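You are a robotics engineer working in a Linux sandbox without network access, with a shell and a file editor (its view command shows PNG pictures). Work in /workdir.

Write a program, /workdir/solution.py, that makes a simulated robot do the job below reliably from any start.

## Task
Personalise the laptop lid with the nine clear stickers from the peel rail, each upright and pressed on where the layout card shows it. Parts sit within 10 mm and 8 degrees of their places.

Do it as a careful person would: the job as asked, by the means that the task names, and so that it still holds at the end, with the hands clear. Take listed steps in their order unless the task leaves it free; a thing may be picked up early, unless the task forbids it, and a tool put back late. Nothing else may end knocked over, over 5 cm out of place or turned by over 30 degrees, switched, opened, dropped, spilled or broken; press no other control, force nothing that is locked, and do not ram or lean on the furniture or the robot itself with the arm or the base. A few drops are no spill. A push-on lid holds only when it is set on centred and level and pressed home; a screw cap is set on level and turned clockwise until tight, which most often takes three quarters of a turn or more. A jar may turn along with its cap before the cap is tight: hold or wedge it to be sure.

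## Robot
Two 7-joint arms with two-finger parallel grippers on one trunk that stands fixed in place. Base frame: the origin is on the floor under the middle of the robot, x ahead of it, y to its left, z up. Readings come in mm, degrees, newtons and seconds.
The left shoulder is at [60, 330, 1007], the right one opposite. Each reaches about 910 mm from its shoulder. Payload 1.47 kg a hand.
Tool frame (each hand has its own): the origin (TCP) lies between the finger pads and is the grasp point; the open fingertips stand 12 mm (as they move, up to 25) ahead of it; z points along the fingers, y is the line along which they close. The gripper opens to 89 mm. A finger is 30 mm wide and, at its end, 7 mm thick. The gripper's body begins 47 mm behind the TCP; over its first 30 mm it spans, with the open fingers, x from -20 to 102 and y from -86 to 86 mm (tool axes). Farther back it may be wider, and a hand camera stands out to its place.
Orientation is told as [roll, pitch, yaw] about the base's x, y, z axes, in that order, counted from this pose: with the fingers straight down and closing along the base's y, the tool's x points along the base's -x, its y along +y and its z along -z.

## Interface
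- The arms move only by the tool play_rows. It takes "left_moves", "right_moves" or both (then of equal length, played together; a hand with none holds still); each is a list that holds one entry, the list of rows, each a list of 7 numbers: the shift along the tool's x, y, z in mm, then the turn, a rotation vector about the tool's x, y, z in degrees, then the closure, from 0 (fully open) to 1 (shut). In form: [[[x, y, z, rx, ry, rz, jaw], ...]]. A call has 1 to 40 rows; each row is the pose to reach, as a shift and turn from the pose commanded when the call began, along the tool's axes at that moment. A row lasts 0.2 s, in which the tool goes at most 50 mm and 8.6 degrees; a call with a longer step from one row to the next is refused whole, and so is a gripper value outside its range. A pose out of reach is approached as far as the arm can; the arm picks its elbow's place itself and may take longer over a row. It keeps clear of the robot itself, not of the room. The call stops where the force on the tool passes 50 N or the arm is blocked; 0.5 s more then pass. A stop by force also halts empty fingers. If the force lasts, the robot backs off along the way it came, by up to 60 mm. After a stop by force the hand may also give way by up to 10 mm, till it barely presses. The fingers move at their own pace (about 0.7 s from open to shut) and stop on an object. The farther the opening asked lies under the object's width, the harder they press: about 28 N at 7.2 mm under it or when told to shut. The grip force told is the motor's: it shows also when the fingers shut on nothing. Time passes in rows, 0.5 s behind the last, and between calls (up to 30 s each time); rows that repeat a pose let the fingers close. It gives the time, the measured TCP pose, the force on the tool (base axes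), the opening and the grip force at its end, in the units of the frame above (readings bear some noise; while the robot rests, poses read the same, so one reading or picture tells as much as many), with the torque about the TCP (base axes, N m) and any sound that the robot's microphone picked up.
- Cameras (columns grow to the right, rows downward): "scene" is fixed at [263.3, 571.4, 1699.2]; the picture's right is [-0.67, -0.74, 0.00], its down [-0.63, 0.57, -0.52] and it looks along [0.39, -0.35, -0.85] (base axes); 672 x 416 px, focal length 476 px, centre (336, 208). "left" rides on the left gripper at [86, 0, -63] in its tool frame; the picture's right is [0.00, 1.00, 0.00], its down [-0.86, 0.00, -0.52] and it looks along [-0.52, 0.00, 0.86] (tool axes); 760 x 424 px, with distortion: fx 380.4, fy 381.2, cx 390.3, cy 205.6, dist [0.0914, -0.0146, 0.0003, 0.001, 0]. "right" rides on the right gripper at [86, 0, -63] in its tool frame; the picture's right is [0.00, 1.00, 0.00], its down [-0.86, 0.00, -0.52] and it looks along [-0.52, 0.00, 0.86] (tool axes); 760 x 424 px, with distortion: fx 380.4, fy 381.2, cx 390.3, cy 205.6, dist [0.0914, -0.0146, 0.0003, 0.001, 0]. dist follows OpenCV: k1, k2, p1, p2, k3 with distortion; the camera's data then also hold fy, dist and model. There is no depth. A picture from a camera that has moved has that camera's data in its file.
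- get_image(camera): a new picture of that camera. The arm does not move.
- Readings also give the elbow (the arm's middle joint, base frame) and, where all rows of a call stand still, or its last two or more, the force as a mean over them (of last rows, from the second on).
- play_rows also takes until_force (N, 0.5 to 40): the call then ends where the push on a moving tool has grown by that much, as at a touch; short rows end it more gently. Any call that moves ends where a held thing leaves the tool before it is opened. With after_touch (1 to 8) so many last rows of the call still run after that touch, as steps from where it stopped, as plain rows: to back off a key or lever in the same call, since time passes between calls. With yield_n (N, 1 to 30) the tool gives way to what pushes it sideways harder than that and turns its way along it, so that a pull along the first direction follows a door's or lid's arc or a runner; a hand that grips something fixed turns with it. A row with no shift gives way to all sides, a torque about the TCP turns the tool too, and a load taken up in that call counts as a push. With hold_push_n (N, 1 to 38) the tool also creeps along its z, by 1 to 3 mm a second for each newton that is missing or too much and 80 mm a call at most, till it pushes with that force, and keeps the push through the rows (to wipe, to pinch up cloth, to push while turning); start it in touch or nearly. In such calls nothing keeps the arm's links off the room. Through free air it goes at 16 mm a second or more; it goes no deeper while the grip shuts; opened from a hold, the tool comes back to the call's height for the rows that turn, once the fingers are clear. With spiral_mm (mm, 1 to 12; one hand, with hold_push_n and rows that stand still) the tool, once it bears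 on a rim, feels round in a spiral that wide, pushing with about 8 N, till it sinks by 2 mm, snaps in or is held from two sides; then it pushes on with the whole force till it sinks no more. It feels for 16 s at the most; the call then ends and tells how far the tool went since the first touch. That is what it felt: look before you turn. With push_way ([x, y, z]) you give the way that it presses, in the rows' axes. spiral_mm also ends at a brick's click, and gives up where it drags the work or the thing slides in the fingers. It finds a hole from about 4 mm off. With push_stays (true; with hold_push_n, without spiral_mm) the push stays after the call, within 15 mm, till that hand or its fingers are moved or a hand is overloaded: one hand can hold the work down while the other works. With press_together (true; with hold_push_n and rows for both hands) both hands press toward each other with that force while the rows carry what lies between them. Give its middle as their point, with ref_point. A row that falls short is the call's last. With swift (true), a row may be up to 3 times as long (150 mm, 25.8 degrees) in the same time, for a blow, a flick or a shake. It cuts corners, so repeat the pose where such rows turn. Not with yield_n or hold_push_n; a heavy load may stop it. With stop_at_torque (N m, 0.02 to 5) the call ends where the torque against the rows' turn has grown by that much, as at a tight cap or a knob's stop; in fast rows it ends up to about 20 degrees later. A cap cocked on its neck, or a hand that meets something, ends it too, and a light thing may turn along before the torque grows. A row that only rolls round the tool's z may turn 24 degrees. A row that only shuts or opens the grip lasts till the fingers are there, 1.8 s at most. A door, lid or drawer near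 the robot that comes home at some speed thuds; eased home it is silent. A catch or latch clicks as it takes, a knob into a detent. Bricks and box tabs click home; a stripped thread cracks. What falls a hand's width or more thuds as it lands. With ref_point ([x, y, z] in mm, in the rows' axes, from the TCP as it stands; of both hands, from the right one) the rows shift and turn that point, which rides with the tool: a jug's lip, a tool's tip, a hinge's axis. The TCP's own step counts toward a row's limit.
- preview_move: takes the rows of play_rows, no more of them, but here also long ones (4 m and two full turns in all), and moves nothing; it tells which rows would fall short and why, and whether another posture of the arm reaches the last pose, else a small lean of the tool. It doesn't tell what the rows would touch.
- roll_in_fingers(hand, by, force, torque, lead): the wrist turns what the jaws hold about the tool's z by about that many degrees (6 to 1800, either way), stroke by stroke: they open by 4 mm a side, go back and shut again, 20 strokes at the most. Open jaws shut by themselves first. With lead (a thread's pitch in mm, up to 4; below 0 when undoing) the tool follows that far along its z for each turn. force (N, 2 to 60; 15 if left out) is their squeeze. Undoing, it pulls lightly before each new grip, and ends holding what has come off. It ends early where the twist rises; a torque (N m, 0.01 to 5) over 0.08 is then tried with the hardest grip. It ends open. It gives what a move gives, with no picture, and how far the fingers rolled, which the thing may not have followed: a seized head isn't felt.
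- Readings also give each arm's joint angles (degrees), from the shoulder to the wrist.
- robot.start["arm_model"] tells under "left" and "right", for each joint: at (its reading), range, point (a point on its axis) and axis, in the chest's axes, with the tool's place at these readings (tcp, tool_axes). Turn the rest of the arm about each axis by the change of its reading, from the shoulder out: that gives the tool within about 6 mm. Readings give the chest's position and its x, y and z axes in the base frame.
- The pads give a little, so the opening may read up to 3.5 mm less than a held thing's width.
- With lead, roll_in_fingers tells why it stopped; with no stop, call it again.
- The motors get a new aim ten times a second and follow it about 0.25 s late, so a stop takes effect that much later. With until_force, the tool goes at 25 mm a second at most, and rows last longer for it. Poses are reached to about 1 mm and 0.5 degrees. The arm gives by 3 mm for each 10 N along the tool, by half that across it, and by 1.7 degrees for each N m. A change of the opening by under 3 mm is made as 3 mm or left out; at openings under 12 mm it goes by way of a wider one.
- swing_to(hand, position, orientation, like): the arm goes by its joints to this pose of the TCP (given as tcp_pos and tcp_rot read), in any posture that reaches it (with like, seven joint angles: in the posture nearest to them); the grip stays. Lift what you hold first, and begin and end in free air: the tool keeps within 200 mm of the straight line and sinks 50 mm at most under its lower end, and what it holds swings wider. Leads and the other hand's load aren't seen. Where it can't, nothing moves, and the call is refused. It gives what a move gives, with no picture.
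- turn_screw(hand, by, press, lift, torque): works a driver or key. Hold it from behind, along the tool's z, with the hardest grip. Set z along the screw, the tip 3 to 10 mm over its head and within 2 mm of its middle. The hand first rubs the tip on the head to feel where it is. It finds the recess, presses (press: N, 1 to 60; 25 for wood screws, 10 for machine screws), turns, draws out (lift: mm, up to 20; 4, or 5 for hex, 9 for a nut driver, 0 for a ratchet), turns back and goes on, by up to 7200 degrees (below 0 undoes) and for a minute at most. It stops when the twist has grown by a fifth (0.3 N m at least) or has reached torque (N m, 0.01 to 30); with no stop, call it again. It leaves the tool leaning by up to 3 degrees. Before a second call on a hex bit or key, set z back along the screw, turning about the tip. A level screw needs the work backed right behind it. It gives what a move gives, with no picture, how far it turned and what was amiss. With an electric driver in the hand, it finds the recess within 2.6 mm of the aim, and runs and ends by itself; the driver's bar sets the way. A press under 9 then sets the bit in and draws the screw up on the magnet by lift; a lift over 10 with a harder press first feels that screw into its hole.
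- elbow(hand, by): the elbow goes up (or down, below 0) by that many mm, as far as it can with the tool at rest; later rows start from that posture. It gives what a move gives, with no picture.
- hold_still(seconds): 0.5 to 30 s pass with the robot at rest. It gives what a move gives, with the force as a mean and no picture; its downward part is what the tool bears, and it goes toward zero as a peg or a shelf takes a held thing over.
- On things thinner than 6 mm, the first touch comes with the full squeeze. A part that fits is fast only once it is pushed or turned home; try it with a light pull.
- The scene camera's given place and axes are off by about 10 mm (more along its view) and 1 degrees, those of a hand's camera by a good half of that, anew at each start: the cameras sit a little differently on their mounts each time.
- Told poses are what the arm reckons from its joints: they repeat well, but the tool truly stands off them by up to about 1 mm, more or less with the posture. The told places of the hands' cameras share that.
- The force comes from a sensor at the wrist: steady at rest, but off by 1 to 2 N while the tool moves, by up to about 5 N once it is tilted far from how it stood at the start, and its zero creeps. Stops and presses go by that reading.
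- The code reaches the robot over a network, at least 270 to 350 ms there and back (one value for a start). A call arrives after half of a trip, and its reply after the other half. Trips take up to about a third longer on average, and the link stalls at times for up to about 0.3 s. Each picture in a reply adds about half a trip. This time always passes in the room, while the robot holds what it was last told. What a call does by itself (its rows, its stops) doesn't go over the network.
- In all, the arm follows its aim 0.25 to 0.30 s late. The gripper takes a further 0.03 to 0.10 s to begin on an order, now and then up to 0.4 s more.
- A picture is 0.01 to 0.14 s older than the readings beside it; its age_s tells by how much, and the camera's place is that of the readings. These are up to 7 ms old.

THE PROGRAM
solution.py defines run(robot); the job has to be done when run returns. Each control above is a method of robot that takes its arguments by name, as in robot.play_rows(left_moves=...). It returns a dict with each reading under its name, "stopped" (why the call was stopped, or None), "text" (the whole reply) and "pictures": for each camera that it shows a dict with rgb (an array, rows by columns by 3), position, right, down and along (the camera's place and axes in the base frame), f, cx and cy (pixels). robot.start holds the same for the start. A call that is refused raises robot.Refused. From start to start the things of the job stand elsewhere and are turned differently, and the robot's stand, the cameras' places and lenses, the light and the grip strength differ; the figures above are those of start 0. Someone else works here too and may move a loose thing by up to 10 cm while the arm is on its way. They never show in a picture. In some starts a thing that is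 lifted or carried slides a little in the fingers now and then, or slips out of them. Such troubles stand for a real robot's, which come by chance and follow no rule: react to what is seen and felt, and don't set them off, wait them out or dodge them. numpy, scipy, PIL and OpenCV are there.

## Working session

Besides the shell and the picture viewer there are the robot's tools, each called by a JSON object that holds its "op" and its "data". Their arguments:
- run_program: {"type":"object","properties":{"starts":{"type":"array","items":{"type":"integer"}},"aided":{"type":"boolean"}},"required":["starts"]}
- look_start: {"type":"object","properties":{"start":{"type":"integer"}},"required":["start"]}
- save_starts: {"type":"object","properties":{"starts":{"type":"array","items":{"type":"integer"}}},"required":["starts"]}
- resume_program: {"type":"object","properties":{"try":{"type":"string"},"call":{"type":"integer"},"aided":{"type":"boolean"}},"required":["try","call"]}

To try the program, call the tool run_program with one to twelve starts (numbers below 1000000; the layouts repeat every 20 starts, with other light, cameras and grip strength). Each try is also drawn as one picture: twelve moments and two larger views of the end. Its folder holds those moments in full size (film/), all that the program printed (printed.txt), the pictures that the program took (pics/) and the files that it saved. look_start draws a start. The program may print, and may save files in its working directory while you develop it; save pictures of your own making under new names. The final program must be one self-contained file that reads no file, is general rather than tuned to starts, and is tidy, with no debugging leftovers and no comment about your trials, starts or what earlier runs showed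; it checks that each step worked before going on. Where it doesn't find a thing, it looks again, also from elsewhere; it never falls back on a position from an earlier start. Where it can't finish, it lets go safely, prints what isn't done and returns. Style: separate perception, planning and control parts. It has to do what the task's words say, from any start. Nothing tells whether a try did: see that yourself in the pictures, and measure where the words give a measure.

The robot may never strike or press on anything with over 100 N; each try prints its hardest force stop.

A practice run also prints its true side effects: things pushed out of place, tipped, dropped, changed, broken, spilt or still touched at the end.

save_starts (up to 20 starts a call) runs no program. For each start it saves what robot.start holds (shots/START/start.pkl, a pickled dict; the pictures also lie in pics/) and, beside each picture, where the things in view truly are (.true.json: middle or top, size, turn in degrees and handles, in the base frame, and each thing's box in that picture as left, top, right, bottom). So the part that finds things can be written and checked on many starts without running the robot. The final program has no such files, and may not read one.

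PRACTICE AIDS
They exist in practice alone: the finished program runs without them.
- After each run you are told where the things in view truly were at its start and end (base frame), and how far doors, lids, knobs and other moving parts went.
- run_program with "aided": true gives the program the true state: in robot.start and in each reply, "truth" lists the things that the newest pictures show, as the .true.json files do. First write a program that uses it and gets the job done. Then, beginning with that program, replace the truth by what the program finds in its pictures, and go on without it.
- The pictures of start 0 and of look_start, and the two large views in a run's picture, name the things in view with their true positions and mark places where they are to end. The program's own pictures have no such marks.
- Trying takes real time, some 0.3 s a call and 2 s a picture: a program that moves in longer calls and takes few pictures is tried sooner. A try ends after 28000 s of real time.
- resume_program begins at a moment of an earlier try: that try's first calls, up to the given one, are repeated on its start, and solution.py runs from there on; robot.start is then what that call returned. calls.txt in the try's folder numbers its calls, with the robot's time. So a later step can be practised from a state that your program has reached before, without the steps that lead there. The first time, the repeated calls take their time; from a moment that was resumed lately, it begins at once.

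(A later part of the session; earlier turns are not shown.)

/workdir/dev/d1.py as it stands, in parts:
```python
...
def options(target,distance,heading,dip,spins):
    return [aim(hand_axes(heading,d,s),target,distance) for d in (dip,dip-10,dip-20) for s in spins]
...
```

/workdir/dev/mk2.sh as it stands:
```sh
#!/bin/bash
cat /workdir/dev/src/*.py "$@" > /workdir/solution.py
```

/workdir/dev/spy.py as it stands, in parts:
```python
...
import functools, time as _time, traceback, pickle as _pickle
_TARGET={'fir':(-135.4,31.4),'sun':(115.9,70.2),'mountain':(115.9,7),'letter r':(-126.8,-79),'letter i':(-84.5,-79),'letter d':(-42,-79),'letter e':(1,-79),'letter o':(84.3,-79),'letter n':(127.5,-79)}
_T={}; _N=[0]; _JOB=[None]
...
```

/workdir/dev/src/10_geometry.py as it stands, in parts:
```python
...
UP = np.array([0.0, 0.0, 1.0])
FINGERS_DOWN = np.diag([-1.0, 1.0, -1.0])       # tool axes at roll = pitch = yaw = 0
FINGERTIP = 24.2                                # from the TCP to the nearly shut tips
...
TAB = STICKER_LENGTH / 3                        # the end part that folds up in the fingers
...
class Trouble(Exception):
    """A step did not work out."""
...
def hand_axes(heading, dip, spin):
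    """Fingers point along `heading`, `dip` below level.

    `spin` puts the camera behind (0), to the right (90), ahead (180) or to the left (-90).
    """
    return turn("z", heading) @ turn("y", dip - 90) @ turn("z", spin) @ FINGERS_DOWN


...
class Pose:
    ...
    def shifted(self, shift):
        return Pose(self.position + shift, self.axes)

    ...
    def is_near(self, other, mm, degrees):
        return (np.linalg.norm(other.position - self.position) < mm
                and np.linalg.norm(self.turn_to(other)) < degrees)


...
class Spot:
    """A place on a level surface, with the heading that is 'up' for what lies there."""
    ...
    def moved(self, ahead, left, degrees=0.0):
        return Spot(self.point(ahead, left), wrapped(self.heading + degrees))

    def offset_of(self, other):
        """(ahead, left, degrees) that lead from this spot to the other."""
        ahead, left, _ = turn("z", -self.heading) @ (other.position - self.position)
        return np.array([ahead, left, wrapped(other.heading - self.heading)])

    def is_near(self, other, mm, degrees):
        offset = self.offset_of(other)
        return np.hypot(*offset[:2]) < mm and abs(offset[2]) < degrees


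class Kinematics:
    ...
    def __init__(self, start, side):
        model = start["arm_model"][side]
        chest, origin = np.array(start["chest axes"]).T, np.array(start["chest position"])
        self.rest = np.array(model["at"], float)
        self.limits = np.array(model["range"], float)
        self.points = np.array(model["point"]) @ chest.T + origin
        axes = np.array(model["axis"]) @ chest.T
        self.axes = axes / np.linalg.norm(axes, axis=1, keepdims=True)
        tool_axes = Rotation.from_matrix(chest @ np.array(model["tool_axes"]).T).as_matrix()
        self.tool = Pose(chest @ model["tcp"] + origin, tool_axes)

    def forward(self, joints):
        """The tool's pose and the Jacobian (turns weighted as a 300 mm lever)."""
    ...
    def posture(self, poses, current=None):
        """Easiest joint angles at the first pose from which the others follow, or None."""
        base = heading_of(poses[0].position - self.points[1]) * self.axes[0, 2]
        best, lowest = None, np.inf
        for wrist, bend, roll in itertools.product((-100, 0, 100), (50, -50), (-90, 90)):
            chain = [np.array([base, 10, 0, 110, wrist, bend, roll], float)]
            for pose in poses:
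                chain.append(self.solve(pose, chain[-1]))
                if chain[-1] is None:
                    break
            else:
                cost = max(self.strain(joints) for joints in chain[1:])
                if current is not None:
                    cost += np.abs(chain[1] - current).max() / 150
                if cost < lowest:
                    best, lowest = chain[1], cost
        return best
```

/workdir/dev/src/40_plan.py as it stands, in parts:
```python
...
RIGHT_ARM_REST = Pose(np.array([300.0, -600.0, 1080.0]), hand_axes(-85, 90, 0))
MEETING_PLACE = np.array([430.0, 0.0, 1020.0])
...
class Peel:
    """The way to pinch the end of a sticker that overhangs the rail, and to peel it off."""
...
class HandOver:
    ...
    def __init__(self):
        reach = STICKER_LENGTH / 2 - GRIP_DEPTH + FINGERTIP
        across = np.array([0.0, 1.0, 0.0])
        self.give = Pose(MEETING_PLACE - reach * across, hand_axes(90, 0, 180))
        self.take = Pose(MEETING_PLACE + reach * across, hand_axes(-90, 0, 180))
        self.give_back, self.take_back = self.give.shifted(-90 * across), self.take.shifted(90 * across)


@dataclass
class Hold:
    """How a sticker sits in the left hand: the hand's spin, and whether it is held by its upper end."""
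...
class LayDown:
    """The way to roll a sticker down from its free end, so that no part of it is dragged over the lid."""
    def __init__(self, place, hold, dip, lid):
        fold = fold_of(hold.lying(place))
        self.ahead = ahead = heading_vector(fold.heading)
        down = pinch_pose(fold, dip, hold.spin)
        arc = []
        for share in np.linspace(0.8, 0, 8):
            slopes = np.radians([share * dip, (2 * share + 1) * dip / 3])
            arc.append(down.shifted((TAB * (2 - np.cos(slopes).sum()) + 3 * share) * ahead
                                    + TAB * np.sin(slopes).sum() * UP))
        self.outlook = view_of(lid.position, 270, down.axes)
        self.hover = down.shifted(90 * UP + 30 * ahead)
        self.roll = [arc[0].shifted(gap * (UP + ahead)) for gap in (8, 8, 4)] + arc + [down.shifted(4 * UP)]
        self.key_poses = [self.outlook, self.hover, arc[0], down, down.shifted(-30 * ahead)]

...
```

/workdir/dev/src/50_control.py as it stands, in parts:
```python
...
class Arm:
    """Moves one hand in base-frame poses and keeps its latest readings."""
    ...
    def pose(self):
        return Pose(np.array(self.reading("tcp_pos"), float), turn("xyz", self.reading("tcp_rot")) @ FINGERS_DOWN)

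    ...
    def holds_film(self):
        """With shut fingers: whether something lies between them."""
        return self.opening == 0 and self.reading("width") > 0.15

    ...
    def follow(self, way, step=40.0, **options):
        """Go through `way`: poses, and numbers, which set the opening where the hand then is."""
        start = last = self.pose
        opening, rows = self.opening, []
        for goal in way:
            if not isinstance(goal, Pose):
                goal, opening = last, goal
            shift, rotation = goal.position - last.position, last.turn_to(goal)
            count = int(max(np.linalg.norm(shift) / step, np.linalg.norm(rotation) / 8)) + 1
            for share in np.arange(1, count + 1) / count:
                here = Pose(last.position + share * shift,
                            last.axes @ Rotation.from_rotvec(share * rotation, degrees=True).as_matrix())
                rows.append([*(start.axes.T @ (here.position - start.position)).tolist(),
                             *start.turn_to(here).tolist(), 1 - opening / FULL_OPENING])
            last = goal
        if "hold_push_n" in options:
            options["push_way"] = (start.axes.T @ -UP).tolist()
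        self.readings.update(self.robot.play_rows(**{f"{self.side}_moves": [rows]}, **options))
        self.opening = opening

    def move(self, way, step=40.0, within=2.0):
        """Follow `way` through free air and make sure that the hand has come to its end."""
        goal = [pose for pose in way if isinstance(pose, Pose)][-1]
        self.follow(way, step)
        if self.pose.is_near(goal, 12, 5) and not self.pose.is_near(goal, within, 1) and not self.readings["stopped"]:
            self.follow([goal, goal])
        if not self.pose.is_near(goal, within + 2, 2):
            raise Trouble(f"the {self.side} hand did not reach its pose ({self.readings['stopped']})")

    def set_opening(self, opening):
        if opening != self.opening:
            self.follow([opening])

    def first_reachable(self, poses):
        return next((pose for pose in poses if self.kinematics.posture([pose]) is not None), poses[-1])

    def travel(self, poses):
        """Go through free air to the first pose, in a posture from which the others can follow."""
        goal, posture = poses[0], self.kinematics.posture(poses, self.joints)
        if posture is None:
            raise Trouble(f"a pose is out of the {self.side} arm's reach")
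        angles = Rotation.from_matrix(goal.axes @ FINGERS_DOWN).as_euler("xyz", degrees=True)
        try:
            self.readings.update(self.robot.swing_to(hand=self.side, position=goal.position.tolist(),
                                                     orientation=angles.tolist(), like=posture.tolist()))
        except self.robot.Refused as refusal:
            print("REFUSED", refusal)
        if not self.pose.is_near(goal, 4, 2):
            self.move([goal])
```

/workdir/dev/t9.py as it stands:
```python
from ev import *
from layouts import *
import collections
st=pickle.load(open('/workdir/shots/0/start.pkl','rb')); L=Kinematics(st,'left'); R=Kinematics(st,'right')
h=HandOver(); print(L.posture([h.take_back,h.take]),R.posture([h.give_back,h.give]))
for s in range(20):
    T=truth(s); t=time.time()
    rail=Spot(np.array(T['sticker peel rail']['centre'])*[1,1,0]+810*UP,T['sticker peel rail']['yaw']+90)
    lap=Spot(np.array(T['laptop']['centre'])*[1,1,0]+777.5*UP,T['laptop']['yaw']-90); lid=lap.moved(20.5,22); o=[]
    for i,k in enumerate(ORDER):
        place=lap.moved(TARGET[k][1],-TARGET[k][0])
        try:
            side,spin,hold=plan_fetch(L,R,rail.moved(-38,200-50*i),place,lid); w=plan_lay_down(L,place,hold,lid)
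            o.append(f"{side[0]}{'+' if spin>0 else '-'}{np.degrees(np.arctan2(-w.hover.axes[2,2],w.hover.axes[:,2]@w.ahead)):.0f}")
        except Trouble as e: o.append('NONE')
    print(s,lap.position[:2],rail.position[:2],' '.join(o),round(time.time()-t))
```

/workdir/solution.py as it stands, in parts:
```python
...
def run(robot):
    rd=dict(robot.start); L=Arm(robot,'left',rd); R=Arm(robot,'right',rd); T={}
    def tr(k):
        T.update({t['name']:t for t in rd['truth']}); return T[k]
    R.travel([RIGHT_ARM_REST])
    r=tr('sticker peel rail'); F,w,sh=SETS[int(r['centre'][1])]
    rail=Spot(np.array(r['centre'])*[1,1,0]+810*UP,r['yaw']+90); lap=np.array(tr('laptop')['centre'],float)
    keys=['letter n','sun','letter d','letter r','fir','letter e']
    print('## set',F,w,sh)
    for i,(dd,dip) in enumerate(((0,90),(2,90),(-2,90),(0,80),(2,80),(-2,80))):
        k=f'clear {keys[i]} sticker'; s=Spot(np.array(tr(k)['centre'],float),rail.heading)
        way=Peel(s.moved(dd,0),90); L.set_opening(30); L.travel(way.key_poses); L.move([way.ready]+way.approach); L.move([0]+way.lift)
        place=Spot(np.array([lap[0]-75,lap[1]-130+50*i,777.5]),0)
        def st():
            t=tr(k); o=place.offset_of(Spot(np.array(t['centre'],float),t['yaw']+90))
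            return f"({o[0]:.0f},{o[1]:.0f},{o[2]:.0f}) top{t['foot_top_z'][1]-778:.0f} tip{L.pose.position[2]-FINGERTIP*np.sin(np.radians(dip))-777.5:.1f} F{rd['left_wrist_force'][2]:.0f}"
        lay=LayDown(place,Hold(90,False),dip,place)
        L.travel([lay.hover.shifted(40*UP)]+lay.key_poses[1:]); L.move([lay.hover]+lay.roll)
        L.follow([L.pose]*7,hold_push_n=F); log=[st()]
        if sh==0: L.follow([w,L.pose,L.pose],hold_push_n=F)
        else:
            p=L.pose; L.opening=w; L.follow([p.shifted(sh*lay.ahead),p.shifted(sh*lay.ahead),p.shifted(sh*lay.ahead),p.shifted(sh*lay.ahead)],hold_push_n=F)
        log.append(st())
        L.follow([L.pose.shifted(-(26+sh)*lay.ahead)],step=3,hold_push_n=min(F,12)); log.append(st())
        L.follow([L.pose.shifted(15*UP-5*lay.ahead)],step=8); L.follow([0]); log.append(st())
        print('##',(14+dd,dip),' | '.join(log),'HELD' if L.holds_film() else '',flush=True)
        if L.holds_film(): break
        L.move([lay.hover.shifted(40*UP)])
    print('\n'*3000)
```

```bash
cd /workdir/dev; python - <<'E'
p='src/10_geometry.py'; s=open(p).read()
old=s[s.index("        for wrist, bend, roll in itertools"):s.index("            for pose in poses:")]
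s=s.replace(old,'''        for wrist, roll in itertools.product((-90, 0, 90), (-110, 0, 110)):
            chain = [np.array([base, 10, 0, 110, wrist, 60, roll], float)]
''')
s=s.replace('''        self.limits = np.array(model["range"], float)
''','''        self.limits = np.array(model["range"], float)
        self.limits[5, 0] = 0.0         # the wrist bends one way only, so that no move has to flip it
''')
open(p,'w').write(s)
p='src/50_control.py'; s=open(p).read()
old=s[s.index('        if "hold_push_n" in options:'):]
new='''        if "hold_push_n" in options:
            options["push_way"] = (start.axes.T @ -UP).tolist()
        self.readings.update(self.robot.play_rows(**{f"{self.side}_moves": [rows]}, **options))
        self.opening = opening

    def move(self, way, step=40.0):
        """Follow `way` through free air and make sure that the hand has come to its end."""
        goal = [pose for pose in way if isinstance(pose, Pose)][-1]
        self.follow(way, step)
        for _ in range(2):
            if not self.pose.is_near(goal, 1.5, 1) and self.pose.is_near(goal, 25, 8) and not self.readings["stopped"]:
                self.follow([goal, goal])
        if not self.pose.is_near(goal, 4, 2):
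            raise Trouble(f"the {self.side} hand did not reach its pose")

    def set_opening(self, opening):
        if opening != self.opening:
            self.follow([opening])

    def first_reachable(self, poses):
        return next((pose for pose in poses if self.kinematics.posture([pose]) is not None), poses[-1])

    def travel(self, poses):
        """Go through free air to the first pose, in a posture from which the others can follow."""
        goal, posture = poses[0], self.kinematics.posture(poses, self.joints)
        if posture is None:
            raise Trouble(f"a pose is out of the {self.side} arm's reach")
        angles = Rotation.from_matrix(goal.axes @ FINGERS_DOWN).as_euler("xyz", degrees=True)
        try:
            self.readings.update(self.robot.swing_to(hand=self.side, position=goal.position.tolist(),
                                                     orientation=angles.tolist(), like=posture.tolist()))
        except self.robot.Refused:
            print("## REFUSED", self.side, self.joints, posture)
            way = self.kinematics.way_between(self.joints, posture)
            for first in range(0, len(way), 8):
                self.follow(way[first:first + 8])
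        if not self.pose.is_near(goal, 4, 2):
            self.move([goal])
'''
s=s.replace(old,new); open(p,'w').write(s)
p='src/10_geometry.py'; s=open(p).read()
s=s.replace('''        return best
''','''        return best

    def way_between(self, joints, other):
        """Poses on a straight way in the joints, raised where it would sag."""
        count = int(np.abs(other - joints).max() / 10) + 2
        poses = [self.forward(joints + share * (other - joints))[0] for share in np.linspace(0, 1, count)]
        floor = min(poses[0].position[2], poses[-1].position[2])
        return [pose.shifted(max(floor - pose.position[2], 0) * UP) for pose in poses[1:]]
''')
open(p,'w').write(s)
p='src/40_plan.py'; s=open(p).read()
old=s[s.index("        for share in np.linspace(0.8, 0, 8):"):s.index("        self.outlook =")]
s=s.replace(old,'''        for share in np.linspace(1, 0, 8):
            slopes = np.radians([72 * share, (144 * share + dip) / 3])
            lead = (3 + max(dip - 90, 0)) * share
            arc.append(down.shifted((TAB * (2 - np.cos(slopes).sum()) + lead) * ahead + TAB * np.sin(slopes).sum() * UP))
''')
s=s.replace("self.roll = [arc[0].shifted(gap * (UP + ahead)) for gap in (8, 8, 4)] + arc","lead_in = UP + (1 + max(dip - 90, 0) / 8) * ahead\n        self.roll = [arc[0].shifted(gap * lead_in) for gap in (8, 8, 4)] + arc")
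old=s[s.index("        across = np.array"):s.index("@dataclass\nclass Hold")]
s=s.replace(old,'''        giving, taking = hand_axes(90, 5, 180), hand_axes(-90, -5, 180)
        across = giving[:, 2]
        self.give, self.take = Pose(MEETING_PLACE - reach * across, giving), Pose(MEETING_PLACE + reach * across, taking)
        self.give_back, self.take_back = self.give.shifted(-90 * across), self.take.shifted(90 * across)


''')
open(p,'w').write(s)
E
cat > e12.py <<'E'

np.set_printoptions(precision=0,suppress=True,linewidth=200)
# F, opening, hand shift while opening
SETS={-111:(6,16,8),-110:(9,16,8),-136:(6,16,0),-150:(9,16,4),-144:(6,13,6.5),-146:(4,16,8)}
def run(robot):
    rd=dict(robot.start); L=Arm(robot,'left',rd); R=Arm(robot,'right',rd); T={}
    def tr(k):
        T.update({t['name']:t for t in rd['truth']}); return T[k]
    r=tr('sticker peel rail'); F,w,sh=SETS[int(r['centre'][1])]
    rail=Spot(np.array(r['centre'])*[1,1,0]+810*UP,r['yaw']+90); lap=np.array(tr('laptop')['centre'],float)
    R.travel([RIGHT_ARM_REST])
    keys=['letter n','sun','letter d','letter r','fir','letter e','letter o','mountain','letter i']
    print('## set',F,w,sh)
    try:
      for i,(dd,dip) in enumerate(((0,105),(2,105),(-2,105),(2,99),(-2,99),(2,94),(-2,94),(2,91),(-2,91))):
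        k=f'clear {keys[i]} sticker'; s=Spot(np.array(tr(k)['centre'],float),rail.heading)
        way=Peel(s.moved(dd,0),90); L.set_opening(30); L.travel(way.key_poses); L.move([way.ready]+way.approach); L.move([0]+way.lift)
        place=Spot(np.array([lap[0]-(80 if i<7 else 15),lap[1]-130+45*(i%7),777.5]),0)
        def st():
            t=tr(k); o=place.offset_of(Spot(np.array(t['centre'],float),t['yaw']+90))
            return f"({o[0]:.0f},{o[1]:.0f},{o[2]:.0f}) top{t['foot_top_z'][1]-778:.0f} tip{L.pose.position[2]-FINGERTIP*np.sin(np.radians(dip))-777.5:.1f} F{rd['left_wrist_force'][2]:.0f}"+(' STOP' if rd['stopped'] else '')
        lay=LayDown(place,Hold(90,False),dip,place)
        L.travel([lay.hover.shifted(40*UP)]+lay.key_poses[1:]); L.move([lay.hover]+lay.roll)
        L.follow([L.pose]*7,hold_push_n=F); log=[st()]
        p=L.pose.shifted(sh*lay.ahead); L.opening=w; L.follow([p]*4,hold_push_n=F)
        log.append(st())
        L.follow([L.pose.shifted(-(26+sh)*lay.ahead)],step=3,hold_push_n=F); log.append(st())
        L.follow([L.pose.shifted(22*UP-5*lay.ahead)],step=8); L.follow([0]); log.append(st())
        print('##',(14+dd,dip),' | '.join(log),'HELD' if L.holds_film() else '',flush=True)
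        if L.holds_film(): break
        L.move([lay.hover.shifted(40*UP)])
    except Exception as e: print('##',repr(e),rd['text'])
    print('\n'*3000)
E
./mk2.sh e12.py; python t9.py | awk '{print}' | cut -c1-110 | head -22; python -c "
import runpy; runpy.run_path('/workdir/solution.py')"
```

```text
[   4.88    5.23  -13.24  141.57   86.45   99.75 -146.7 ] [   7.32   -4.81  -13.59  141.29   81.25   89.82 -13
0 [645. 335.] [ 628. -111.] l+90 l+90 l+90 l+90 l+90 l+90 l+90 l+90 l+90 1
1 [695. 285.] [ 693. -179.] l+90 l+82 l+90 l+90 l+90 l+90 l+90 NONE r+90 2
2 [645. 235.] [ 611. -207.] l+90 l+90 l+90 l+90 l+90 l+90 l+90 l+90 r+90 2
3 [695. 335.] [ 638. -166.] l+90 l+82 l+90 l+90 l+90 l+90 l+90 l+90 l+90 2
4 [645. 185.] [ 574. -244.] l+90 l+86 l+90 l+90 l+90 l+90 l+90 l+90 r+90 2
5 [645. 335.] [ 601. -110.] l+90 l+90 l+90 l+90 l+90 l+90 l+90 l+90 l+90 1
6 [695. 285.] [ 631. -185.] l+90 l+82 l+90 l+90 l+90 l+90 r+90 r+90 r+90 3
7 [695. 335.] [ 639. -130.] l+90 l+82 l+90 l+90 l+90 l+90 l+90 l+90 r+90 2
8 [645. 335.] [ 520. -136.] l+90 l+90 l+90 l+90 l+90 l+90 l+90 l+90 l+90 1
9 [596. 273.] [ 581. -212.] l+90 l+90 l+90 l+90 l+90 l+90 l+90 l+90 r+90 1
10 [695. 285.] [ 648. -166.] l+90 l+82 l+90 l+90 l+90 l+90 l+90 l+90 r+90 2
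11 [645. 335.] [ 573. -146.] l+90 l+90 l+90 l+90 l+90 l+90 l+90 l+90 r+90 2
12 [645. 285.] [ 616. -150.] l+90 l+90 l+90 l+90 l+90 l+90 l+90 l+90 l+90 1
13 [695. 335.] [ 625. -164.] l+90 l+82 l+90 l+90 l+90 l+90 l+90 l+90 r+90 2
14 [695. 285.] [ 653. -177.] l+90 l+82 l+90 l+90 l+90 l+90 r+90 r+90 r+90 3
15 [695. 335.] [ 625. -155.] l+90 l+82 l+90 l+90 l+90 l+90 l+90 l+90 l+90 2
16 [695. 235.] [ 664. -229.] l+90 l+78 l+90 l+90 l+90 l+90 l+90 r+90 r+90 3
17 [645. 335.] [ 565. -144.] l+90 l+90 l+90 l+90 l+90 l+90 l+90 l+90 l+90 1
18 [695. 285.] [ 618. -213.] l+90 l+82 l+90 l+90 l+90 l+90 l+90 l+90 r+90 2
19 [695. 335.] [ 613. -117.] l+90 l+82 l+90 l+90 l+90 l+90 l+90 l+90 l+90 2
```

{"op": "run_program", "data": {"starts": [0,5,8,12,17,11], "aided": true}}

```text
start 0: the program ran to its end; ended at 271 s after 112 calls; force stops 0; side effects: none; picture: runs/020_start0/film.png
truly, at the start (base frame, mm): laptop middle [645.0, 335.0, 753.0], turned 90.0 degrees; clear letter n sticker middle [603.0, 90.0, 810.0], turned -93.0 degrees; clear sun sticker middle [600.0, 41.0, 810.0], turned -93.0 degrees; clear letter d sticker middle [597.0, -9.0, 810.0], turned -93.0 degrees; clear letter r sticker middle [594.0, -59.0, 810.0], turned -93.0 degrees; clear fir sticker middle [591.0, -109.0, 810.0], turned -93.0 degrees; clear letter e sticker middle [588.0, -159.0, 810.0], turned -93.0 degrees; clear letter o sticker middle [585.0, -209.0, 810.0], turned -93.0 degrees; clear mountain sticker middle [582.0, -259.0, 810.0], turned -93.0 degrees; clear letter i sticker middle [579.0, -309.0, 810.0], turned -93.0 degrees; sticker peel rail middle [628.0, -111.0, 775.0], turned -93.0 degrees
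truly, at the end (base frame, mm): laptop middle [645.0, 335.0, 753.0], turned 90.0 degrees; clear letter n sticker middle [565.0, 207.0, 778.0], turned -90.0 degrees; clear sun sticker middle [570.0, 251.0, 778.0], turned -91.0 degrees; clear letter d sticker middle [567.0, 295.0, 778.0], turned -90.0 degrees; clear letter r sticker middle [565.0, 341.0, 778.0], turned -90.0 degrees; clear fir sticker middle [578.0, 386.0, 778.0], turned -90.0 degrees; clear letter e sticker middle [567.0, 431.0, 778.0], turned -90.0 degrees; clear letter o sticker middle [579.0, 477.0, 778.0], turned -90.0 degrees; clear mountain sticker middle [630.0, 206.0, 778.0], turned -90.0 degrees; clear letter i sticker middle [641.0, 252.0, 778.0], turned -90.0 degrees; laptop lid middle [646.0, 335.0, 772.0], turned to -0.0 degrees (shut 0.0, open 100.0); motorbike sticker middle [665.0, 357.0, 778.0], turned -81.0 degrees; backing paper scrap middle [861.0, 257.0, 740.0], its own corners [[813.0, 249.0, 740.0], [833.0, 227.0, 740.0], [866.0, 221.0, 740.0], [877.0, 299.0, 740.0]], 100% lying open; printer tray extension middle [894.0, 194.0, 766.0], slid to 0.0 (shut 0.0, open 82.0); printer paper flap middle [890.0, 176.0, 763.0], turned to 90.0 degrees (shut 0.0, open 90.0); layout card middle [905.0, 442.0, 829.0], turned -89.0 degrees
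truly, parts that move: printer power button slides from 0 (shut) to 2 (open) mm: -0 at the start, -0 to -0 on the way, -0 at the end; laptop lid turns from 0 (shut) to 100 (open) degrees: -0 at the start, -0 to -0 on the way, -0 at the end; printer copy button slides from 0 (shut) to 2 (open) mm: -0 at the start, -0 to -0 on the way, -0 at the end; printer scan button slides from 0 (shut) to 2 (open) mm: -0 at the start, -0 to -0 on the way, -0 at the end; printer paper flap turns from 0 (shut) to 90 (open) degrees: 90 at the start, 90 to 90 on the way, 90 at the end; printer test button slides from 0 (shut) to 2 (open) mm: -0 at the start, -0 to -0 on the way, -0 at the end; printer tray extension slides from 0 (shut) to 82 (open) mm: 0 at the start, 0 to 0 on the way, 0 at the end

start 5: the program ran to its end; ended at 269 s after 109 calls; force stops 0; side effects: none; picture: runs/020_start5/film.png
truly, at the start (base frame, mm): laptop middle [645.0, 335.0, 753.0], turned 90.0 degrees; clear letter n sticker middle [616.0, 93.0, 810.0], turned -105.0 degrees; clear sun sticker middle [603.0, 45.0, 810.0], turned -105.0 degrees; clear letter d sticker middle [590.0, -4.0, 810.0], turned -105.0 degrees; clear letter r sticker middle [578.0, -52.0, 810.0], turned -105.0 degrees; clear fir sticker middle [565.0, -100.0, 810.0], turned -105.0 degrees; clear letter e sticker middle [552.0, -149.0, 810.0], turned -105.0 degrees; clear letter o sticker middle [539.0, -197.0, 810.0], turned -105.0 degrees; clear mountain sticker middle [526.0, -245.0, 810.0], turned -105.0 degrees; clear letter i sticker middle [513.0, -293.0, 810.0], turned -105.0 degrees; sticker peel rail middle [601.0, -110.0, 775.0], turned -105.0 degrees; laptop lid middle [646.0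, 335.0, 772.0], turned to -0.0 degrees (shut 0.0, open 100.0); motorbike sticker middle [666.0, 357.0, 778.0], turned -81.0 degrees
truly, at the end (base frame, mm): laptop middle [645.0, 335.0, 753.0], turned 90.0 degrees; clear letter n sticker middle [565.0, 205.0, 778.0], turned -90.0 degrees; clear sun sticker middle [566.0, 251.0, 778.0], turned -90.0 degrees; clear letter d sticker middle [564.0, 297.0, 778.0], turned -90.0 degrees; clear letter r sticker middle [566.0, 341.0, 778.0], turned -90.0 degrees; clear fir sticker middle [564.0, 386.0, 778.0], turned -90.0 degrees; clear letter e sticker middle [566.0, 431.0, 778.0], turned -90.0 degrees; clear letter o sticker middle [561.0, 475.0, 778.0], turned -90.0 degrees; clear mountain sticker middle [631.0, 206.0, 778.0], turned -90.0 degrees; clear letter i sticker middle [630.0, 252.0, 778.0], turned -90.0 degrees; laptop lid middle [646.0, 335.0, 772.0], turned to -0.0 degrees (shut 0.0, open 100.0); motorbike sticker middle [666.0, 357.0, 778.0], turned -81.0 degrees; backing paper scrap middle [861.0, 257.0, 740.0], its own corners [[813.0, 249.0, 740.0], [833.0, 227.0, 740.0], [866.0, 221.0, 740.0], [877.0, 299.0, 740.0]], 100% lying open; printer tray extension middle [894.0, 194.0, 766.0], slid to 0.0 (shut 0.0, open 82.0); printer paper flap middle [890.0, 176.0, 763.0], turned to 90.0 degrees (shut 0.0, open 90.0); layout card middle [891.0, 440.0, 829.0], turned -92.0 degrees
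truly, parts that move: laptop lid turns from 0 (shut) to 100 (open) degrees: -0 at the start, -0 to -0 on the way, -0 at the end; printer paper flap turns from 0 (shut) to 90 (open) degrees: 90 at the start, 90 to 90 on the way, 90 at the end; printer tray extension slides from 0 (shut) to 82 (open) mm: 0 at the start, 0 to 0 on the way, 0 at the end

start 8: the program ran to its end; ended at 191 s after 81 calls; force stops 0; side effects: none; picture: runs/020_start8/film.png
truly, at the start (base frame, mm): laptop middle [645.0, 335.0, 753.0], turned 90.0 degrees; clear letter n sticker middle [483.0, 64.0, 810.0], turned -90.0 degrees; clear sun sticker middle [483.0, 14.0, 810.0], turned -90.0 degrees; clear letter d sticker middle [483.0, -36.0, 810.0], turned -90.0 degrees; clear letter r sticker middle [483.0, -86.0, 810.0], turned -90.0 degrees; clear fir sticker middle [482.0, -136.0, 810.0], turned -90.0 degrees; clear letter e sticker middle [482.0, -186.0, 810.0], turned -90.0 degrees; clear letter o sticker middle [482.0, -236.0, 810.0], turned -90.0 degrees; clear mountain sticker middle [482.0, -286.0, 810.0], turned -90.0 degrees; clear letter i sticker middle [482.0, -336.0, 810.0], turned -90.0 degrees; sticker peel rail middle [520.0, -136.0, 775.0], turned -90.0 degrees; laptop lid middle [646.0, 335.0, 772.0], turned to -0.0 degrees (shut 0.0, open 100.0); motorbike sticker middle [666.0, 357.0, 778.0], turned -81.0 degrees
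truly, at the end (base frame, mm): laptop middle [645.0, 335.0, 753.0], turned 90.0 degrees; clear letter n sticker middle [567.0, 205.0, 778.0], turned -90.0 degrees; clear sun sticker middle [566.0, 251.0, 778.0], turned -90.0 degrees; clear letter d sticker middle [574.0, 296.0, 778.0], turned -90.0 degrees; clear letter r sticker middle [566.0, 339.0, 778.0], turned -90.0 degrees; clear fir sticker middle [565.0, 385.0, 778.0], turned -90.0 degrees; clear letter e sticker middle [566.0, 431.0, 778.0], turned -90.0 degrees; clear letter o sticker middle [482.0, -236.0, 810.0], turned -90.0 degrees; clear mountain sticker middle [482.0, -286.0, 810.0], turned -90.0 degrees; clear letter i sticker middle [482.0, -336.0, 810.0], turned -90.0 degrees; sticker peel rail middle [520.0, -136.0, 775.0], turned -90.0 degrees; backing of the explore sticker middle [762.0, -322.0, 740.0], turned -97.0 degrees; clear explore sticker middle [761.0, -331.0, 740.0], turned -97.0 degrees; backing of the hello sticker middle [772.0, -160.0, 740.0], turned -77.0 degrees; clear hello sticker middle [774.0, -169.0, 740.0], turned -77.0 degrees
truly, parts that move: laptop lid turns from 0 (shut) to 100 (open) degrees: -0 at the start, -0 to -0 on the way, -0 at the end; printer power button slides from 0 (shut) to 2 (open) mm: -0 at the start, -0 to -0 on the way, -0 at the end; printer copy button slides from 0 (shut) to 2 (open) mm: -0 at the start, -0 to -0 on the way, -0 at the end; printer scan button slides from 0 (shut) to 2 (open) mm: -0 at the start, -0 to -0 on the way, -0 at the end; printer paper flap turns from 0 (shut) to 90 (open) degrees: 90 at the start, 90 to 90 on the way, 90 at the end; printer tray extension slides from 0 (shut) to 82 (open) mm: 0 at the start, 0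 to 0 on the way, 0 at the end; printer test button slides from 0 (shut) to 2 (open) mm: -0 at the start, -0 to -0 on the way, -0 at the end; printer stop button slides from 0 (shut) to 2 (open) mm: -0 at the start, -0 to -0 on the way, -0 at the end

start 12: the program ran to its end; ended at 267 s after 112 calls; force stops 0; side effects: none; picture: runs/020_start12/film.png
truly, at the start (base frame, mm): laptop middle [645.0, 285.0, 753.0], turned 90.0 degrees; clear letter n sticker middle [620.0, 54.0, 810.0], turned -102.0 degrees; clear sun sticker middle [610.0, 5.0, 810.0], turned -102.0 degrees; clear letter d sticker middle [600.0, -44.0, 810.0], turned -102.0 degrees; clear letter r sticker middle [590.0, -93.0, 810.0], turned -102.0 degrees; clear fir sticker middle [580.0, -142.0, 810.0], turned -102.0 degrees; clear letter e sticker middle [570.0, -191.0, 810.0], turned -102.0 degrees; clear letter o sticker middle [560.0, -240.0, 810.0], turned -102.0 degrees; clear mountain sticker middle [550.0, -289.0, 810.0], turned -102.0 degrees; clear letter i sticker middle [540.0, -338.0, 810.0], turned -102.0 degrees; sticker peel rail middle [616.0, -150.0, 775.0], turned -102.0 degrees; laptop lid middle [646.0, 285.0, 772.0], turned to -0.0 degrees (shut 0.0, open 100.0); motorbike sticker middle [666.0, 307.0, 778.0], turned -81.0 degrees
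truly, at the end (base frame, mm): laptop middle [645.0, 285.0, 753.0], turned 90.0 degrees; clear letter n sticker middle [566.0, 156.0, 778.0], turned -90.0 degrees; clear sun sticker middle [566.0, 199.0, 778.0], turned -90.0 degrees; clear letter d sticker middle [565.0, 245.0, 778.0], turned -90.0 degrees; clear letter r sticker middle [565.0, 290.0, 778.0], turned -90.0 degrees; clear fir sticker middle [577.0, 337.0, 778.0], turned -90.0 degrees; clear letter e sticker middle [565.0, 382.0, 778.0], turned -90.0 degrees; clear letter o sticker middle [565.0, 430.0, 778.0], turned -90.0 degrees; clear mountain sticker middle [631.0, 156.0, 778.0], turned -90.0 degrees; laptop lid middle [646.0, 285.0, 772.0], turned to -0.0 degrees (shut 0.0, open 100.0); motorbike sticker middle [666.0, 307.0, 778.0], turned -81.0 degrees; backing paper scrap middle [861.0, 207.0, 740.0], its own corners [[813.0, 199.0, 740.0], [833.0, 177.0, 740.0], [866.0, 171.0, 740.0], [877.0, 249.0, 740.0]], 100% lying open; printer tray extension middle [894.0, 144.0, 766.0], slid to 0.0 (shut 0.0, open 82.0); printer paper flap middle [890.0, 126.0, 763.0], turned to 90.0 degrees (shut 0.0, open 90.0); printer copy button middle [844.0, -36.0, 913.0], slid to -0.0 (shut 0.0, open 2.0); layout card middle [890.0, 390.0, 829.0], turned -90.0 degrees
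truly, parts that move: laptop lid turns from 0 (shut) to 100 (open) degrees: -0 at the start, -0 to 0.9 on the way, -0 at the end; printer copy button slides from 0 (shut) to 2 (open) mm: -0 at the start, -0 to -0 on the way, -0 at the end; printer test button slides from 0 (shut) to 2 (open) mm: -0 at the start, -0 to -0 on the way, -0 at the end; printer paper flap turns from 0 (shut) to 90 (open) degrees: 90 at the start, 90 to 90 on the way, 90 at the end; printer stop button slides from 0 (shut) to 2 (open) mm: -0 at the start, -0 to -0 on the way, -0 at the end; printer tray extension slides from 0 (shut) to 82 (open) mm: 0 at the start, 0 to 0 on the way, 0 at the end

start 17: the program ran to its end; ended at 276 s after 111 calls; force stops 0; side effects: none; picture: runs/020_start17/film.png
truly, at the start (base frame, mm): laptop middle [645.0, 335.0, 753.0], turned 90.0 degrees; clear letter n sticker middle [559.0, 60.0, 810.0], turned -99.0 degrees; clear sun sticker middle [551.0, 10.0, 810.0], turned -99.0 degrees; clear letter d sticker middle [543.0, -39.0, 810.0], turned -99.0 degrees; clear letter r sticker middle [536.0, -89.0, 810.0], turned -99.0 degrees; clear fir sticker middle [528.0, -138.0, 810.0], turned -99.0 degrees; clear letter e sticker middle [520.0, -187.0, 810.0], turned -99.0 degrees; clear letter o sticker middle [512.0, -237.0, 810.0], turned -99.0 degrees; clear mountain sticker middle [504.0, -286.0, 810.0], turned -99.0 degrees; clear letter i sticker middle [497.0, -336.0, 810.0], turned -99.0 degrees; sticker peel rail middle [565.0, -144.0, 775.0], turned -99.0 degrees; laptop lid middle [646.0, 335.0, 772.0], turned to -0.0 degrees (shut 0.0, open 100.0); motorbike sticker middle [666.0, 357.0, 778.0], turned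 -81.0 degrees
truly, at the end (base frame, mm): laptop middle [645.0, 335.0, 753.0], turned 90.0 degrees; clear letter n sticker middle [576.0, 206.0, 778.0], turned -90.0 degrees; clear sun sticker middle [566.0, 252.0, 778.0], turned -90.0 degrees; clear letter d sticker middle [566.0, 296.0, 778.0], turned -90.0 degrees; clear letter r sticker middle [566.0, 342.0, 778.0], turned -90.0 degrees; clear fir sticker middle [566.0, 387.0, 778.0], turned -91.0 degrees; clear letter e sticker middle [567.0, 431.0, 778.0], turned -90.0 degrees; clear letter o sticker middle [566.0, 476.0, 778.0], turned -90.0 degrees; clear mountain sticker middle [631.0, 205.0, 778.0], turned -91.0 degrees; clear letter i sticker middle [638.0, 251.0, 778.0], turned -90.0 degrees; laptop lid middle [646.0, 335.0, 772.0], turned to -0.0 degrees (shut 0.0, open 100.0); motorbike sticker middle [665.0, 357.0, 778.0], turned -81.0 degrees; backing paper scrap middle [861.0, 257.0, 740.0], its own corners [[813.0, 249.0, 740.0], [833.0, 227.0, 740.0], [866.0, 221.0, 740.0], [877.0, 299.0, 740.0]], 100% lying open; printer tray extension middle [894.0, 194.0, 766.0], slid to 0.0 (shut 0.0, open 82.0); printer paper flap middle [890.0, 176.0, 763.0], turned to 90.0 degrees (shut 0.0, open 90.0); layout card middle [890.0, 440.0, 829.0], turned -90.0 degrees
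truly, parts that move: laptop lid turns from 0 (shut) to 100 (open) degrees: -0 at the start, -0 to -0 on the way, -0 at the end; printer paper flap turns from 0 (shut) to 90 (open) degrees: 90 at the start, 90 to 90 on the way, 90 at the end; printer tray extension slides from 0 (shut) to 82 (open) mm: 0 at the start, 0 to 0 on the way, 0 at the end

start 11: the program ran to its end; ended at 238 s after 100 calls; force stops 0; side effects: none; picture: runs/020_start11/film.png
truly, at the start (base frame, mm): laptop middle [645.0, 335.0, 753.0], turned 90.0 degrees; clear letter n sticker middle [519.0, 51.0, 810.0], turned -85.0 degrees; clear sun sticker middle [523.0, 1.0, 810.0], turned -85.0 degrees; clear letter d sticker middle [527.0, -49.0, 810.0], turned -85.0 degrees; clear letter r sticker middle [531.0, -99.0, 810.0], turned -85.0 degrees; clear fir sticker middle [535.0, -149.0, 810.0], turned -85.0 degrees; clear letter e sticker middle [539.0, -199.0, 810.0], turned -85.0 degrees; clear letter o sticker middle [543.0, -248.0, 810.0], turned -85.0 degrees; clear mountain sticker middle [548.0, -298.0, 810.0], turned -85.0 degrees; clear letter i sticker middle [552.0, -348.0, 810.0], turned -85.0 degrees; sticker peel rail middle [573.0, -146.0, 775.0], turned -85.0 degrees; laptop lid middle [646.0, 335.0, 772.0], turned to -0.0 degrees (shut 0.0, open 100.0); motorbike sticker middle [666.0, 358.0, 778.0], turned -81.0 degrees; backing of the hello sticker middle [772.0, -160.0, 740.0], turned -77.0 degrees; clear hello sticker middle [774.0, -169.0, 740.0], turned -77.0 degrees
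truly, at the end (base frame, mm): laptop middle [645.0, 335.0, 753.0], turned 90.0 degrees; clear letter n sticker middle [565.0, 205.0, 778.0], turned -90.0 degrees; clear sun sticker middle [573.0, 250.0, 778.0], turned -90.0 degrees; clear letter d sticker middle [582.0, 296.0, 778.0], turned -90.0 degrees; clear letter r sticker middle [572.0, 341.0, 778.0], turned -90.0 degrees; clear fir sticker middle [578.0, 385.0, 778.0], turned -90.0 degrees; clear letter e sticker middle [566.0, 431.0, 778.0], turned -90.0 degrees; clear letter o sticker middle [572.0, 477.0, 778.0], turned -90.0 degrees; clear mountain sticker middle [639.0, 204.0, 778.0], turned -90.0 degrees; laptop lid middle [646.0, 335.0, 772.0], turned to -0.0 degrees (shut 0.0, open 100.0); motorbike sticker middle [665.0, 357.0, 778.0], turned -81.0 degrees; backing paper scrap middle [861.0, 257.0, 740.0], its own corners [[813.0, 250.0, 740.0], [833.0, 227.0, 740.0], [866.0, 221.0, 740.0], [877.0, 299.0, 740.0]], 100% lying open; printer paper flap middle [890.0, 176.0, 763.0], turned to 90.0 degrees (shut 0.0, open 90.0); printer tray extension middle [894.0, 194.0, 766.0], slid to 0.0 (shut 0.0, open 82.0); layout card middle [890.0, 440.0, 829.0], turned -90.0 degrees; sticker peel rail middle [572.0, -146.0, 775.0], turned -85.0 degrees
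truly, parts that move: laptop lid turns from 0 (shut) to 100 (open) degrees: -0 at the start, -0 to -0 on the way, -0 at the end; printer paper flap turns from 0 (shut) to 90 (open) degrees: 90 at the start, 90 to 90 on the way, 90 at the end; printer tray extension slides from 0 (shut) to 82 (open) mm: 0 at the start, 0 to 0 on the way, 0 at the end
```

```bash
cd /workdir/runs; for f in 020_*; do grep -v '^$' $f/printed.txt | cut -c1-400; done
```

```text
## set 6 16 8
## (14, 105) (8,2,0) top17 tip4.6 F6 | (8,2,0) top14 tip1.9 F3 | (0,2,0) top0 tip4.3 F6 | (0,2,0) top0 tip21.9 F-0 
## (16, 105) (9,0,0) top17 tip1.5 F5 | (14,1,-1) top17 tip-1.4 F4 | (5,1,-1) top0 tip4.4 F5 | (5,1,-1) top0 tip22.0 F-0 
## (12, 105) (9,0,0) top17 tip5.1 F4 | (11,0,0) top17 tip2.9 F4 | (2,0,0) top0 tip4.3 F5 | (2,0,0) top0 tip22.0 F0 
## (16, 99) (9,1,0) top17 tip3.1 F6 | (9,1,0) top14 tip1.2 F5 | (0,1,0) top0 tip2.8 F6 | (0,1,0) top0 tip20.5 F-0 
## (12, 99) (7,1,0) top17 tip6.6 F6 | (16,1,0) top14 tip2.9 F5 | (13,1,0) top0 tip2.6 F5 | (13,1,0) top0 tip20.6 F0 
## (16, 94) (10,0,-1) top17 tip2.8 F7 | (10,1,0) top16 tip1.1 F6 | (2,1,0) top0 tip1.8 F6 | (2,1,0) top0 tip19.5 F0 
## (12, 94) (8,2,0) top17 tip7.5 F7 | (15,2,0) top11 tip2.0 F6 | (14,2,0) top0 tip1.5 F6 | (14,2,0) top0 tip18.7 F0 
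## (16, 91) (9,1,0) top17 tip3.1 F6 | (9,1,0) top17 tip0.8 F6 | (0,1,0) top0 tip1.4 F6 | (0,1,0) top0 tip18.3 F0 
## (12, 91) (9,2,0) top17 tip7.4 F6 | (14,2,0) top14 tip1.8 F4 | (11,2,0) top1 tip1.1 F5 | (11,2,0) top1 tip18.6 F0 
## set 4 16 8
## (14, 105) (9,0,0) top17 tip2.8 F5 | (8,0,0) top13 tip0.9 F3 | (0,0,0) top0 tip4.1 F5 | (0,0,0) top0 tip23.5 F-0 
## (16, 105) (10,0,0) top17 tip2.4 F5 | (16,0,0) top17 tip0.6 F3 | (8,0,0) top0 tip4.1 F4 | (8,0,0) top0 tip23.2 F-0 
## (12, 105) (10,1,0) top17 tip5.7 F4 | (17,1,0) top0 tip3.7 F3 | (17,1,0) top0 tip3.7 F4 | (17,1,0) top0 tip24.3 F-0 
## (16, 99) (10,1,0) top17 tip2.1 F4 | (15,1,0) top17 tip1.2 F3 | (7,1,0) top0 tip2.7 F4 | (7,1,0) top0 tip22.4 F-0 
## (12, 99) (10,0,0) top17 tip5.5 F3 | (17,0,0) top15 tip2.7 F2 | (13,0,0) top0 tip2.3 F4 | (13,0,0) top0 tip22.3 F-0 
## (16, 94) (10,1,0) top17 tip2.9 F5 | (10,1,0) top16 tip1.4 F4 | (1,1,0) top0 tip1.8 F3 | (1,1,0) top0 tip21.6 F0 
## (12, 94) (11,2,0) top17 tip5.8 F4 | (14,2,0) top17 tip1.9 F2 | (7,2,0) top0 tip1.6 F4 | (7,2,0) top0 tip21.3 F-0 
## (16, 91) (9,-1,0) top17 tip2.4 F4 | (14,-1,0) top15 tip1.1 F4 | (9,-1,0) top0 tip0.6 F4 | (9,-1,0) top0 tip19.6 F-0 
## Trouble("a pose is out of the left arm's reach") clock: 237.9
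left_tcp_pos: [651.6, 205.3, 934.9]
left_tcp_rot: [1.2, 0.2, 90.4]
left_wrist_force: [-0.1, -0.1, -0.2]
left_mean force: [-0.15, 0.09, -0.11]
left_wrist_torque: [0.0, -0.02, -0.01]
left_width: 29.9
left_gripper_force: 0.0
left_joint angles: [6.1, 28.9, 7.5, 83.0, -3.4, 69.4, -75.8]
left_elbow: [245.9, 303.0, 1237.9]
right_tcp_pos: [300.1, -600.0, 1080.0]
right_tcp_rot: [-0.1, 0.1, -85.0]
right_wrist_force: [0.3, 0.2, -0.1]
right_mean force: [0.18, 0.08, -0.1]
right_wrist_torque: [-0.03, 0.03, 0.01]
right_width: 88.8
right_gripper_force: 0.0
right_joint angles: [-40.9, -22.7, -5.9, 120.5, -2.3, 82.2, -141.1]
right_elbow: [7.0, -290.9, 1297.1]
left joints allow a turn about the tool's z of: [110.0, -270.0]
chest position: [-0.0, 0.2, 1006.8]
chest axes: [[1.0, 0.0, 0.0], [0.0, 1.0, 0.0], [0.0, 0.0, 1.0]]
## set 9 16 4
## (14, 105) (10,1,0) top17 tip3.9 F8 | (10,1,0) top17 tip0.3 F6 | (1,1,0) top0 tip4.3 F8 | (1,1,0) top0 tip19.3 F0 
## (16, 105) (10,-1,0) top17 tip1.6 F10 | (10,-1,0) top17 tip-1.1 F5 | (1,-1,0) top0 tip4.2 F9 | (1,-1,0) top0 tip19.0 F-0 
## (12, 105) (8,0,0) top17 tip4.8 F8 | (8,0,0) top17 tip2.1 F6 | (0,0,0) top0 tip4.1 F8 | (0,0,0) top0 tip18.9 F-0 
## (16, 99) (8,0,0) top17 tip2.1 F11 | (8,0,0) top17 tip-0.6 F8 | (0,0,0) top0 tip2.8 F8 | (0,0,0) top0 tip17.6 F-0 
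## (12, 99) (9,2,0) top17 tip5.7 F8 | (13,2,0) top11 tip2.9 F9 | (12,2,0) top0 tip2.9 F8 | (12,2,0) top0 tip18.1 F-0 
## (16, 94) (9,2,0) top17 tip1.4 F8 | (9,2,0) top17 tip0.3 F8 | (0,2,0) top0 tip1.6 F10 | (0,2,0) top0 tip16.3 F-0 
## (12, 94) (9,5,0) top17 tip8.2 F9 | (8,5,0) top17 tip1.3 F6 | (0,5,0) top0 tip1.8 F8 | (0,5,0) top0 tip16.2 F-0 
## (16, 91) (10,1,0) top17 tip4.1 F9 | (8,1,0) top17 tip0.7 F8 | (1,1,0) top0 tip1.1 F10 | (1,1,0) top0 tip14.7 F-0 
## (12, 91) (10,1,0) top17 tip5.9 F8 | (14,1,0) top3 tip1.2 F7 | (14,1,0) top0 tip0.8 F8 | (14,1,0) top0 tip14.5 F-0 
## set 6 13 6.5
## (14, 105) (10,1,-1) top17 tip3.5 F4 | (17,1,-1) top17 tip1.8 F4 | (11,1,0) top0 tip3.0 F5 | (11,1,0) top0 tip21.4 F0 
## (16, 105) (9,2,0) top17 tip2.8 F5 | (9,2,0) top14 tip0.8 F4 | (1,2,0) top0 tip3.7 F6 | (1,2,0) top0 tip21.1 F-0 
## (12, 105) (9,1,0) top17 tip5.1 F6 | (9,1,0) top16 tip3.1 F4 | (1,1,0) top0 tip3.7 F6 | (1,1,0) top0 tip21.4 F0 
## (16, 99) (10,2,0) top17 tip2.3 F4 | (10,2,0) top16 tip0.8 F4 | (2,2,0) top0 tip2.4 F5 | (2,2,0) top0 tip19.7 F0 
## (12, 99) (10,2,-1) top17 tip5.4 F5 | (10,2,-1) top16 tip2.2 F5 | (1,2,-1) top0 tip2.4 F5 | (1,2,-1) top0 tip20.0 F-0 
## (16, 94) (11,1,0) top17 tip3.1 F5 | (11,1,0) top17 tip0.6 F5 | (2,1,0) top0 tip1.3 F5 | (2,1,0) top0 tip18.7 F0 
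## (12, 94) (9,1,0) top17 tip6.5 F5 | (9,1,0) top17 tip1.5 F5 | (1,1,0) top0 tip1.4 F5 | (1,1,0) top0 tip19.1 F-0 
## (16, 91) (9,0,-1) top17 tip3.3 F6 | (9,0,-1) top17 tip0.8 F5 | (1,0,-1) top0 tip0.6 F5 | (1,0,-1) top0 tip18.0 F0 
## (12, 91) (9,1,0) top17 tip5.6 F6 | (13,1,0) top16 tip0.7 F4 | (8,1,0) top0 tip0.3 F6 | (8,1,0) top0 tip18.5 F0 
## set 9 16 8
## (14, 105) (8,0,0) top17 tip4.1 F10 | (9,0,0) top10 tip0.4 F6 | (0,0,0) top0 tip4.3 F9 | (0,0,0) top0 tip20.1 F0 
## (16, 105) (9,1,0) top17 tip1.5 F9 | (9,1,0) top12 tip-1.3 F9 | (1,1,0) top1 tip4.3 F0 STOP | (1,1,0) top1 tip26.1 F0 
## (12, 105) (8,2,0) top17 tip5.2 F8 | (8,2,0) top9 tip0.6 F6 | (-1,2,0) top0 tip4.4 F9 | (-1,2,0) top0 tip19.0 F-0 
## (16, 99) (9,1,0) top17 tip1.6 F7 | (9,1,0) top17 tip-0.7 F9 | (1,1,0) top0 tip2.9 F10 | (1,1,0) top0 tip17.2 F-0 
## (12, 99) (7,1,0) top17 tip4.6 F12 | (8,1,0) top11 tip1.3 F6 | (-1,1,0) top0 tip3.1 F8 | (-1,1,0) top0 tip18.0 F-0 
## (16, 94) (9,1,0) top17 tip2.6 F9 | (9,1,0) top13 tip0.9 F8 | (1,1,0) top0 tip1.9 F9 | (1,1,0) top0 tip16.9 F-0 
## (12, 94) (8,0,0) top17 tip5.9 F6 | (10,0,0) top24 tip1.7 F6 | (-4,0,0) top4 tip1.9 F8 | (-4,0,0) top0 tip17.0 F-0 
## (16, 91) (9,1,0) top17 tip3.5 F9 | (9,1,0) top16 tip0.9 F9 | (1,1,0) top0 tip1.3 F8 | (1,1,0) top0 tip15.3 F-0 
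## (12, 91) (9,2,0) top17 tip5.9 F9 | (9,2,0) top17 tip0.8 F8 | (0,2,0) top0 tip1.2 F9 | (0,2,0) top0 tip14.3 F-0 
## set 6 16 0
## (14, 105) (10,0,0) top17 tip2.1 F6 | (9,0,0) top17 tip1.0 F5 | (2,0,0) top0 tip4.4 F6 | (2,0,0) top0 tip22.9 F1 
## (16, 105) (8,1,0) top17 tip1.9 F6 | (8,1,0) top17 tip0.4 F6 | (1,1,0) top0 tip4.8 F6 | (1,1,0) top0 tip22.4 F-0 
## (12, 105) (8,1,0) top17 tip6.1 F5 | (9,1,0) top0 tip3.9 F5 | (9,1,0) top0 tip4.0 F6 | (9,1,0) top0 tip22.1 F0 
## (16, 99) (9,-1,0) top17 tip2.0 F7 | (8,-1,0) top17 tip0.6 F4 | (1,-1,0) top0 tip3.1 F6 | (1,-1,0) top0 tip20.6 F0 
## (12, 99) (9,0,0) top17 tip6.8 F5 | (6,0,0) top16 tip3.8 F4 | (0,0,0) top0 tip3.1 F6 | (0,0,0) top0 tip21.2 F0 
## (16, 94) (9,1,0) top17 tip2.8 F7 | (6,1,0) top16 tip1.9 F6 | (1,1,0) top0 tip2.2 F5 | (1,1,0) top0 tip19.6 F0 
## REFUSED left [ -13.   18.    3.   99.   -2.   67. -100.] [ 69.  32.   5.  94. -75.  62.  28.]
## Trouble('the left hand did not reach its pose') clock: 190.8
left_tcp_pos: [412.2, -233.8, 931.0]
left_tcp_rot: [-59.5, -0.6, 90.6]
left_wrist_force: [0.4, 0.8, -0.3]
left_wrist_torque: [-0.07, 0.01, -0.1]
left_width: 30.0
left_gripper_force: 0.2
left_joint angles: [63.4, 32.9, 12.0, 93.7, -77.4, 64.7, 27.4]
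left_elbow: [141.0, 144.0, 1225.0]
left hand out of reach, approached as far as the arm can: row 1 (row 1: the arm would meet the other arm; short by 5.0 mm and 1.0 degrees)
right_tcp_pos: [300.0, -600.1, 1080.3]
right_tcp_rot: [-0.1, -0.2, -85.0]
right_wrist_force: [0.1, 0.0, 0.2]
right_wrist_torque: [-0.01, -0.01, -0.01]
right_width: 88.8
right_gripper_force: 0.0
right_joint angles: [-40.7, -22.9, -6.0, 120.7, -2.6, 82.0, -140.9]
right_elbow: [5.9, -291.1, 1297.0]
left joints allow a turn about the tool's z of: [0.0, -140.0]
chest position: [-0.1, 0.0, 1007.1]
chest axes: [[1.0, 0.0, 0.0], [0.0, 1.0, 0.0], [0.0, 0.0, 1.0]]
```

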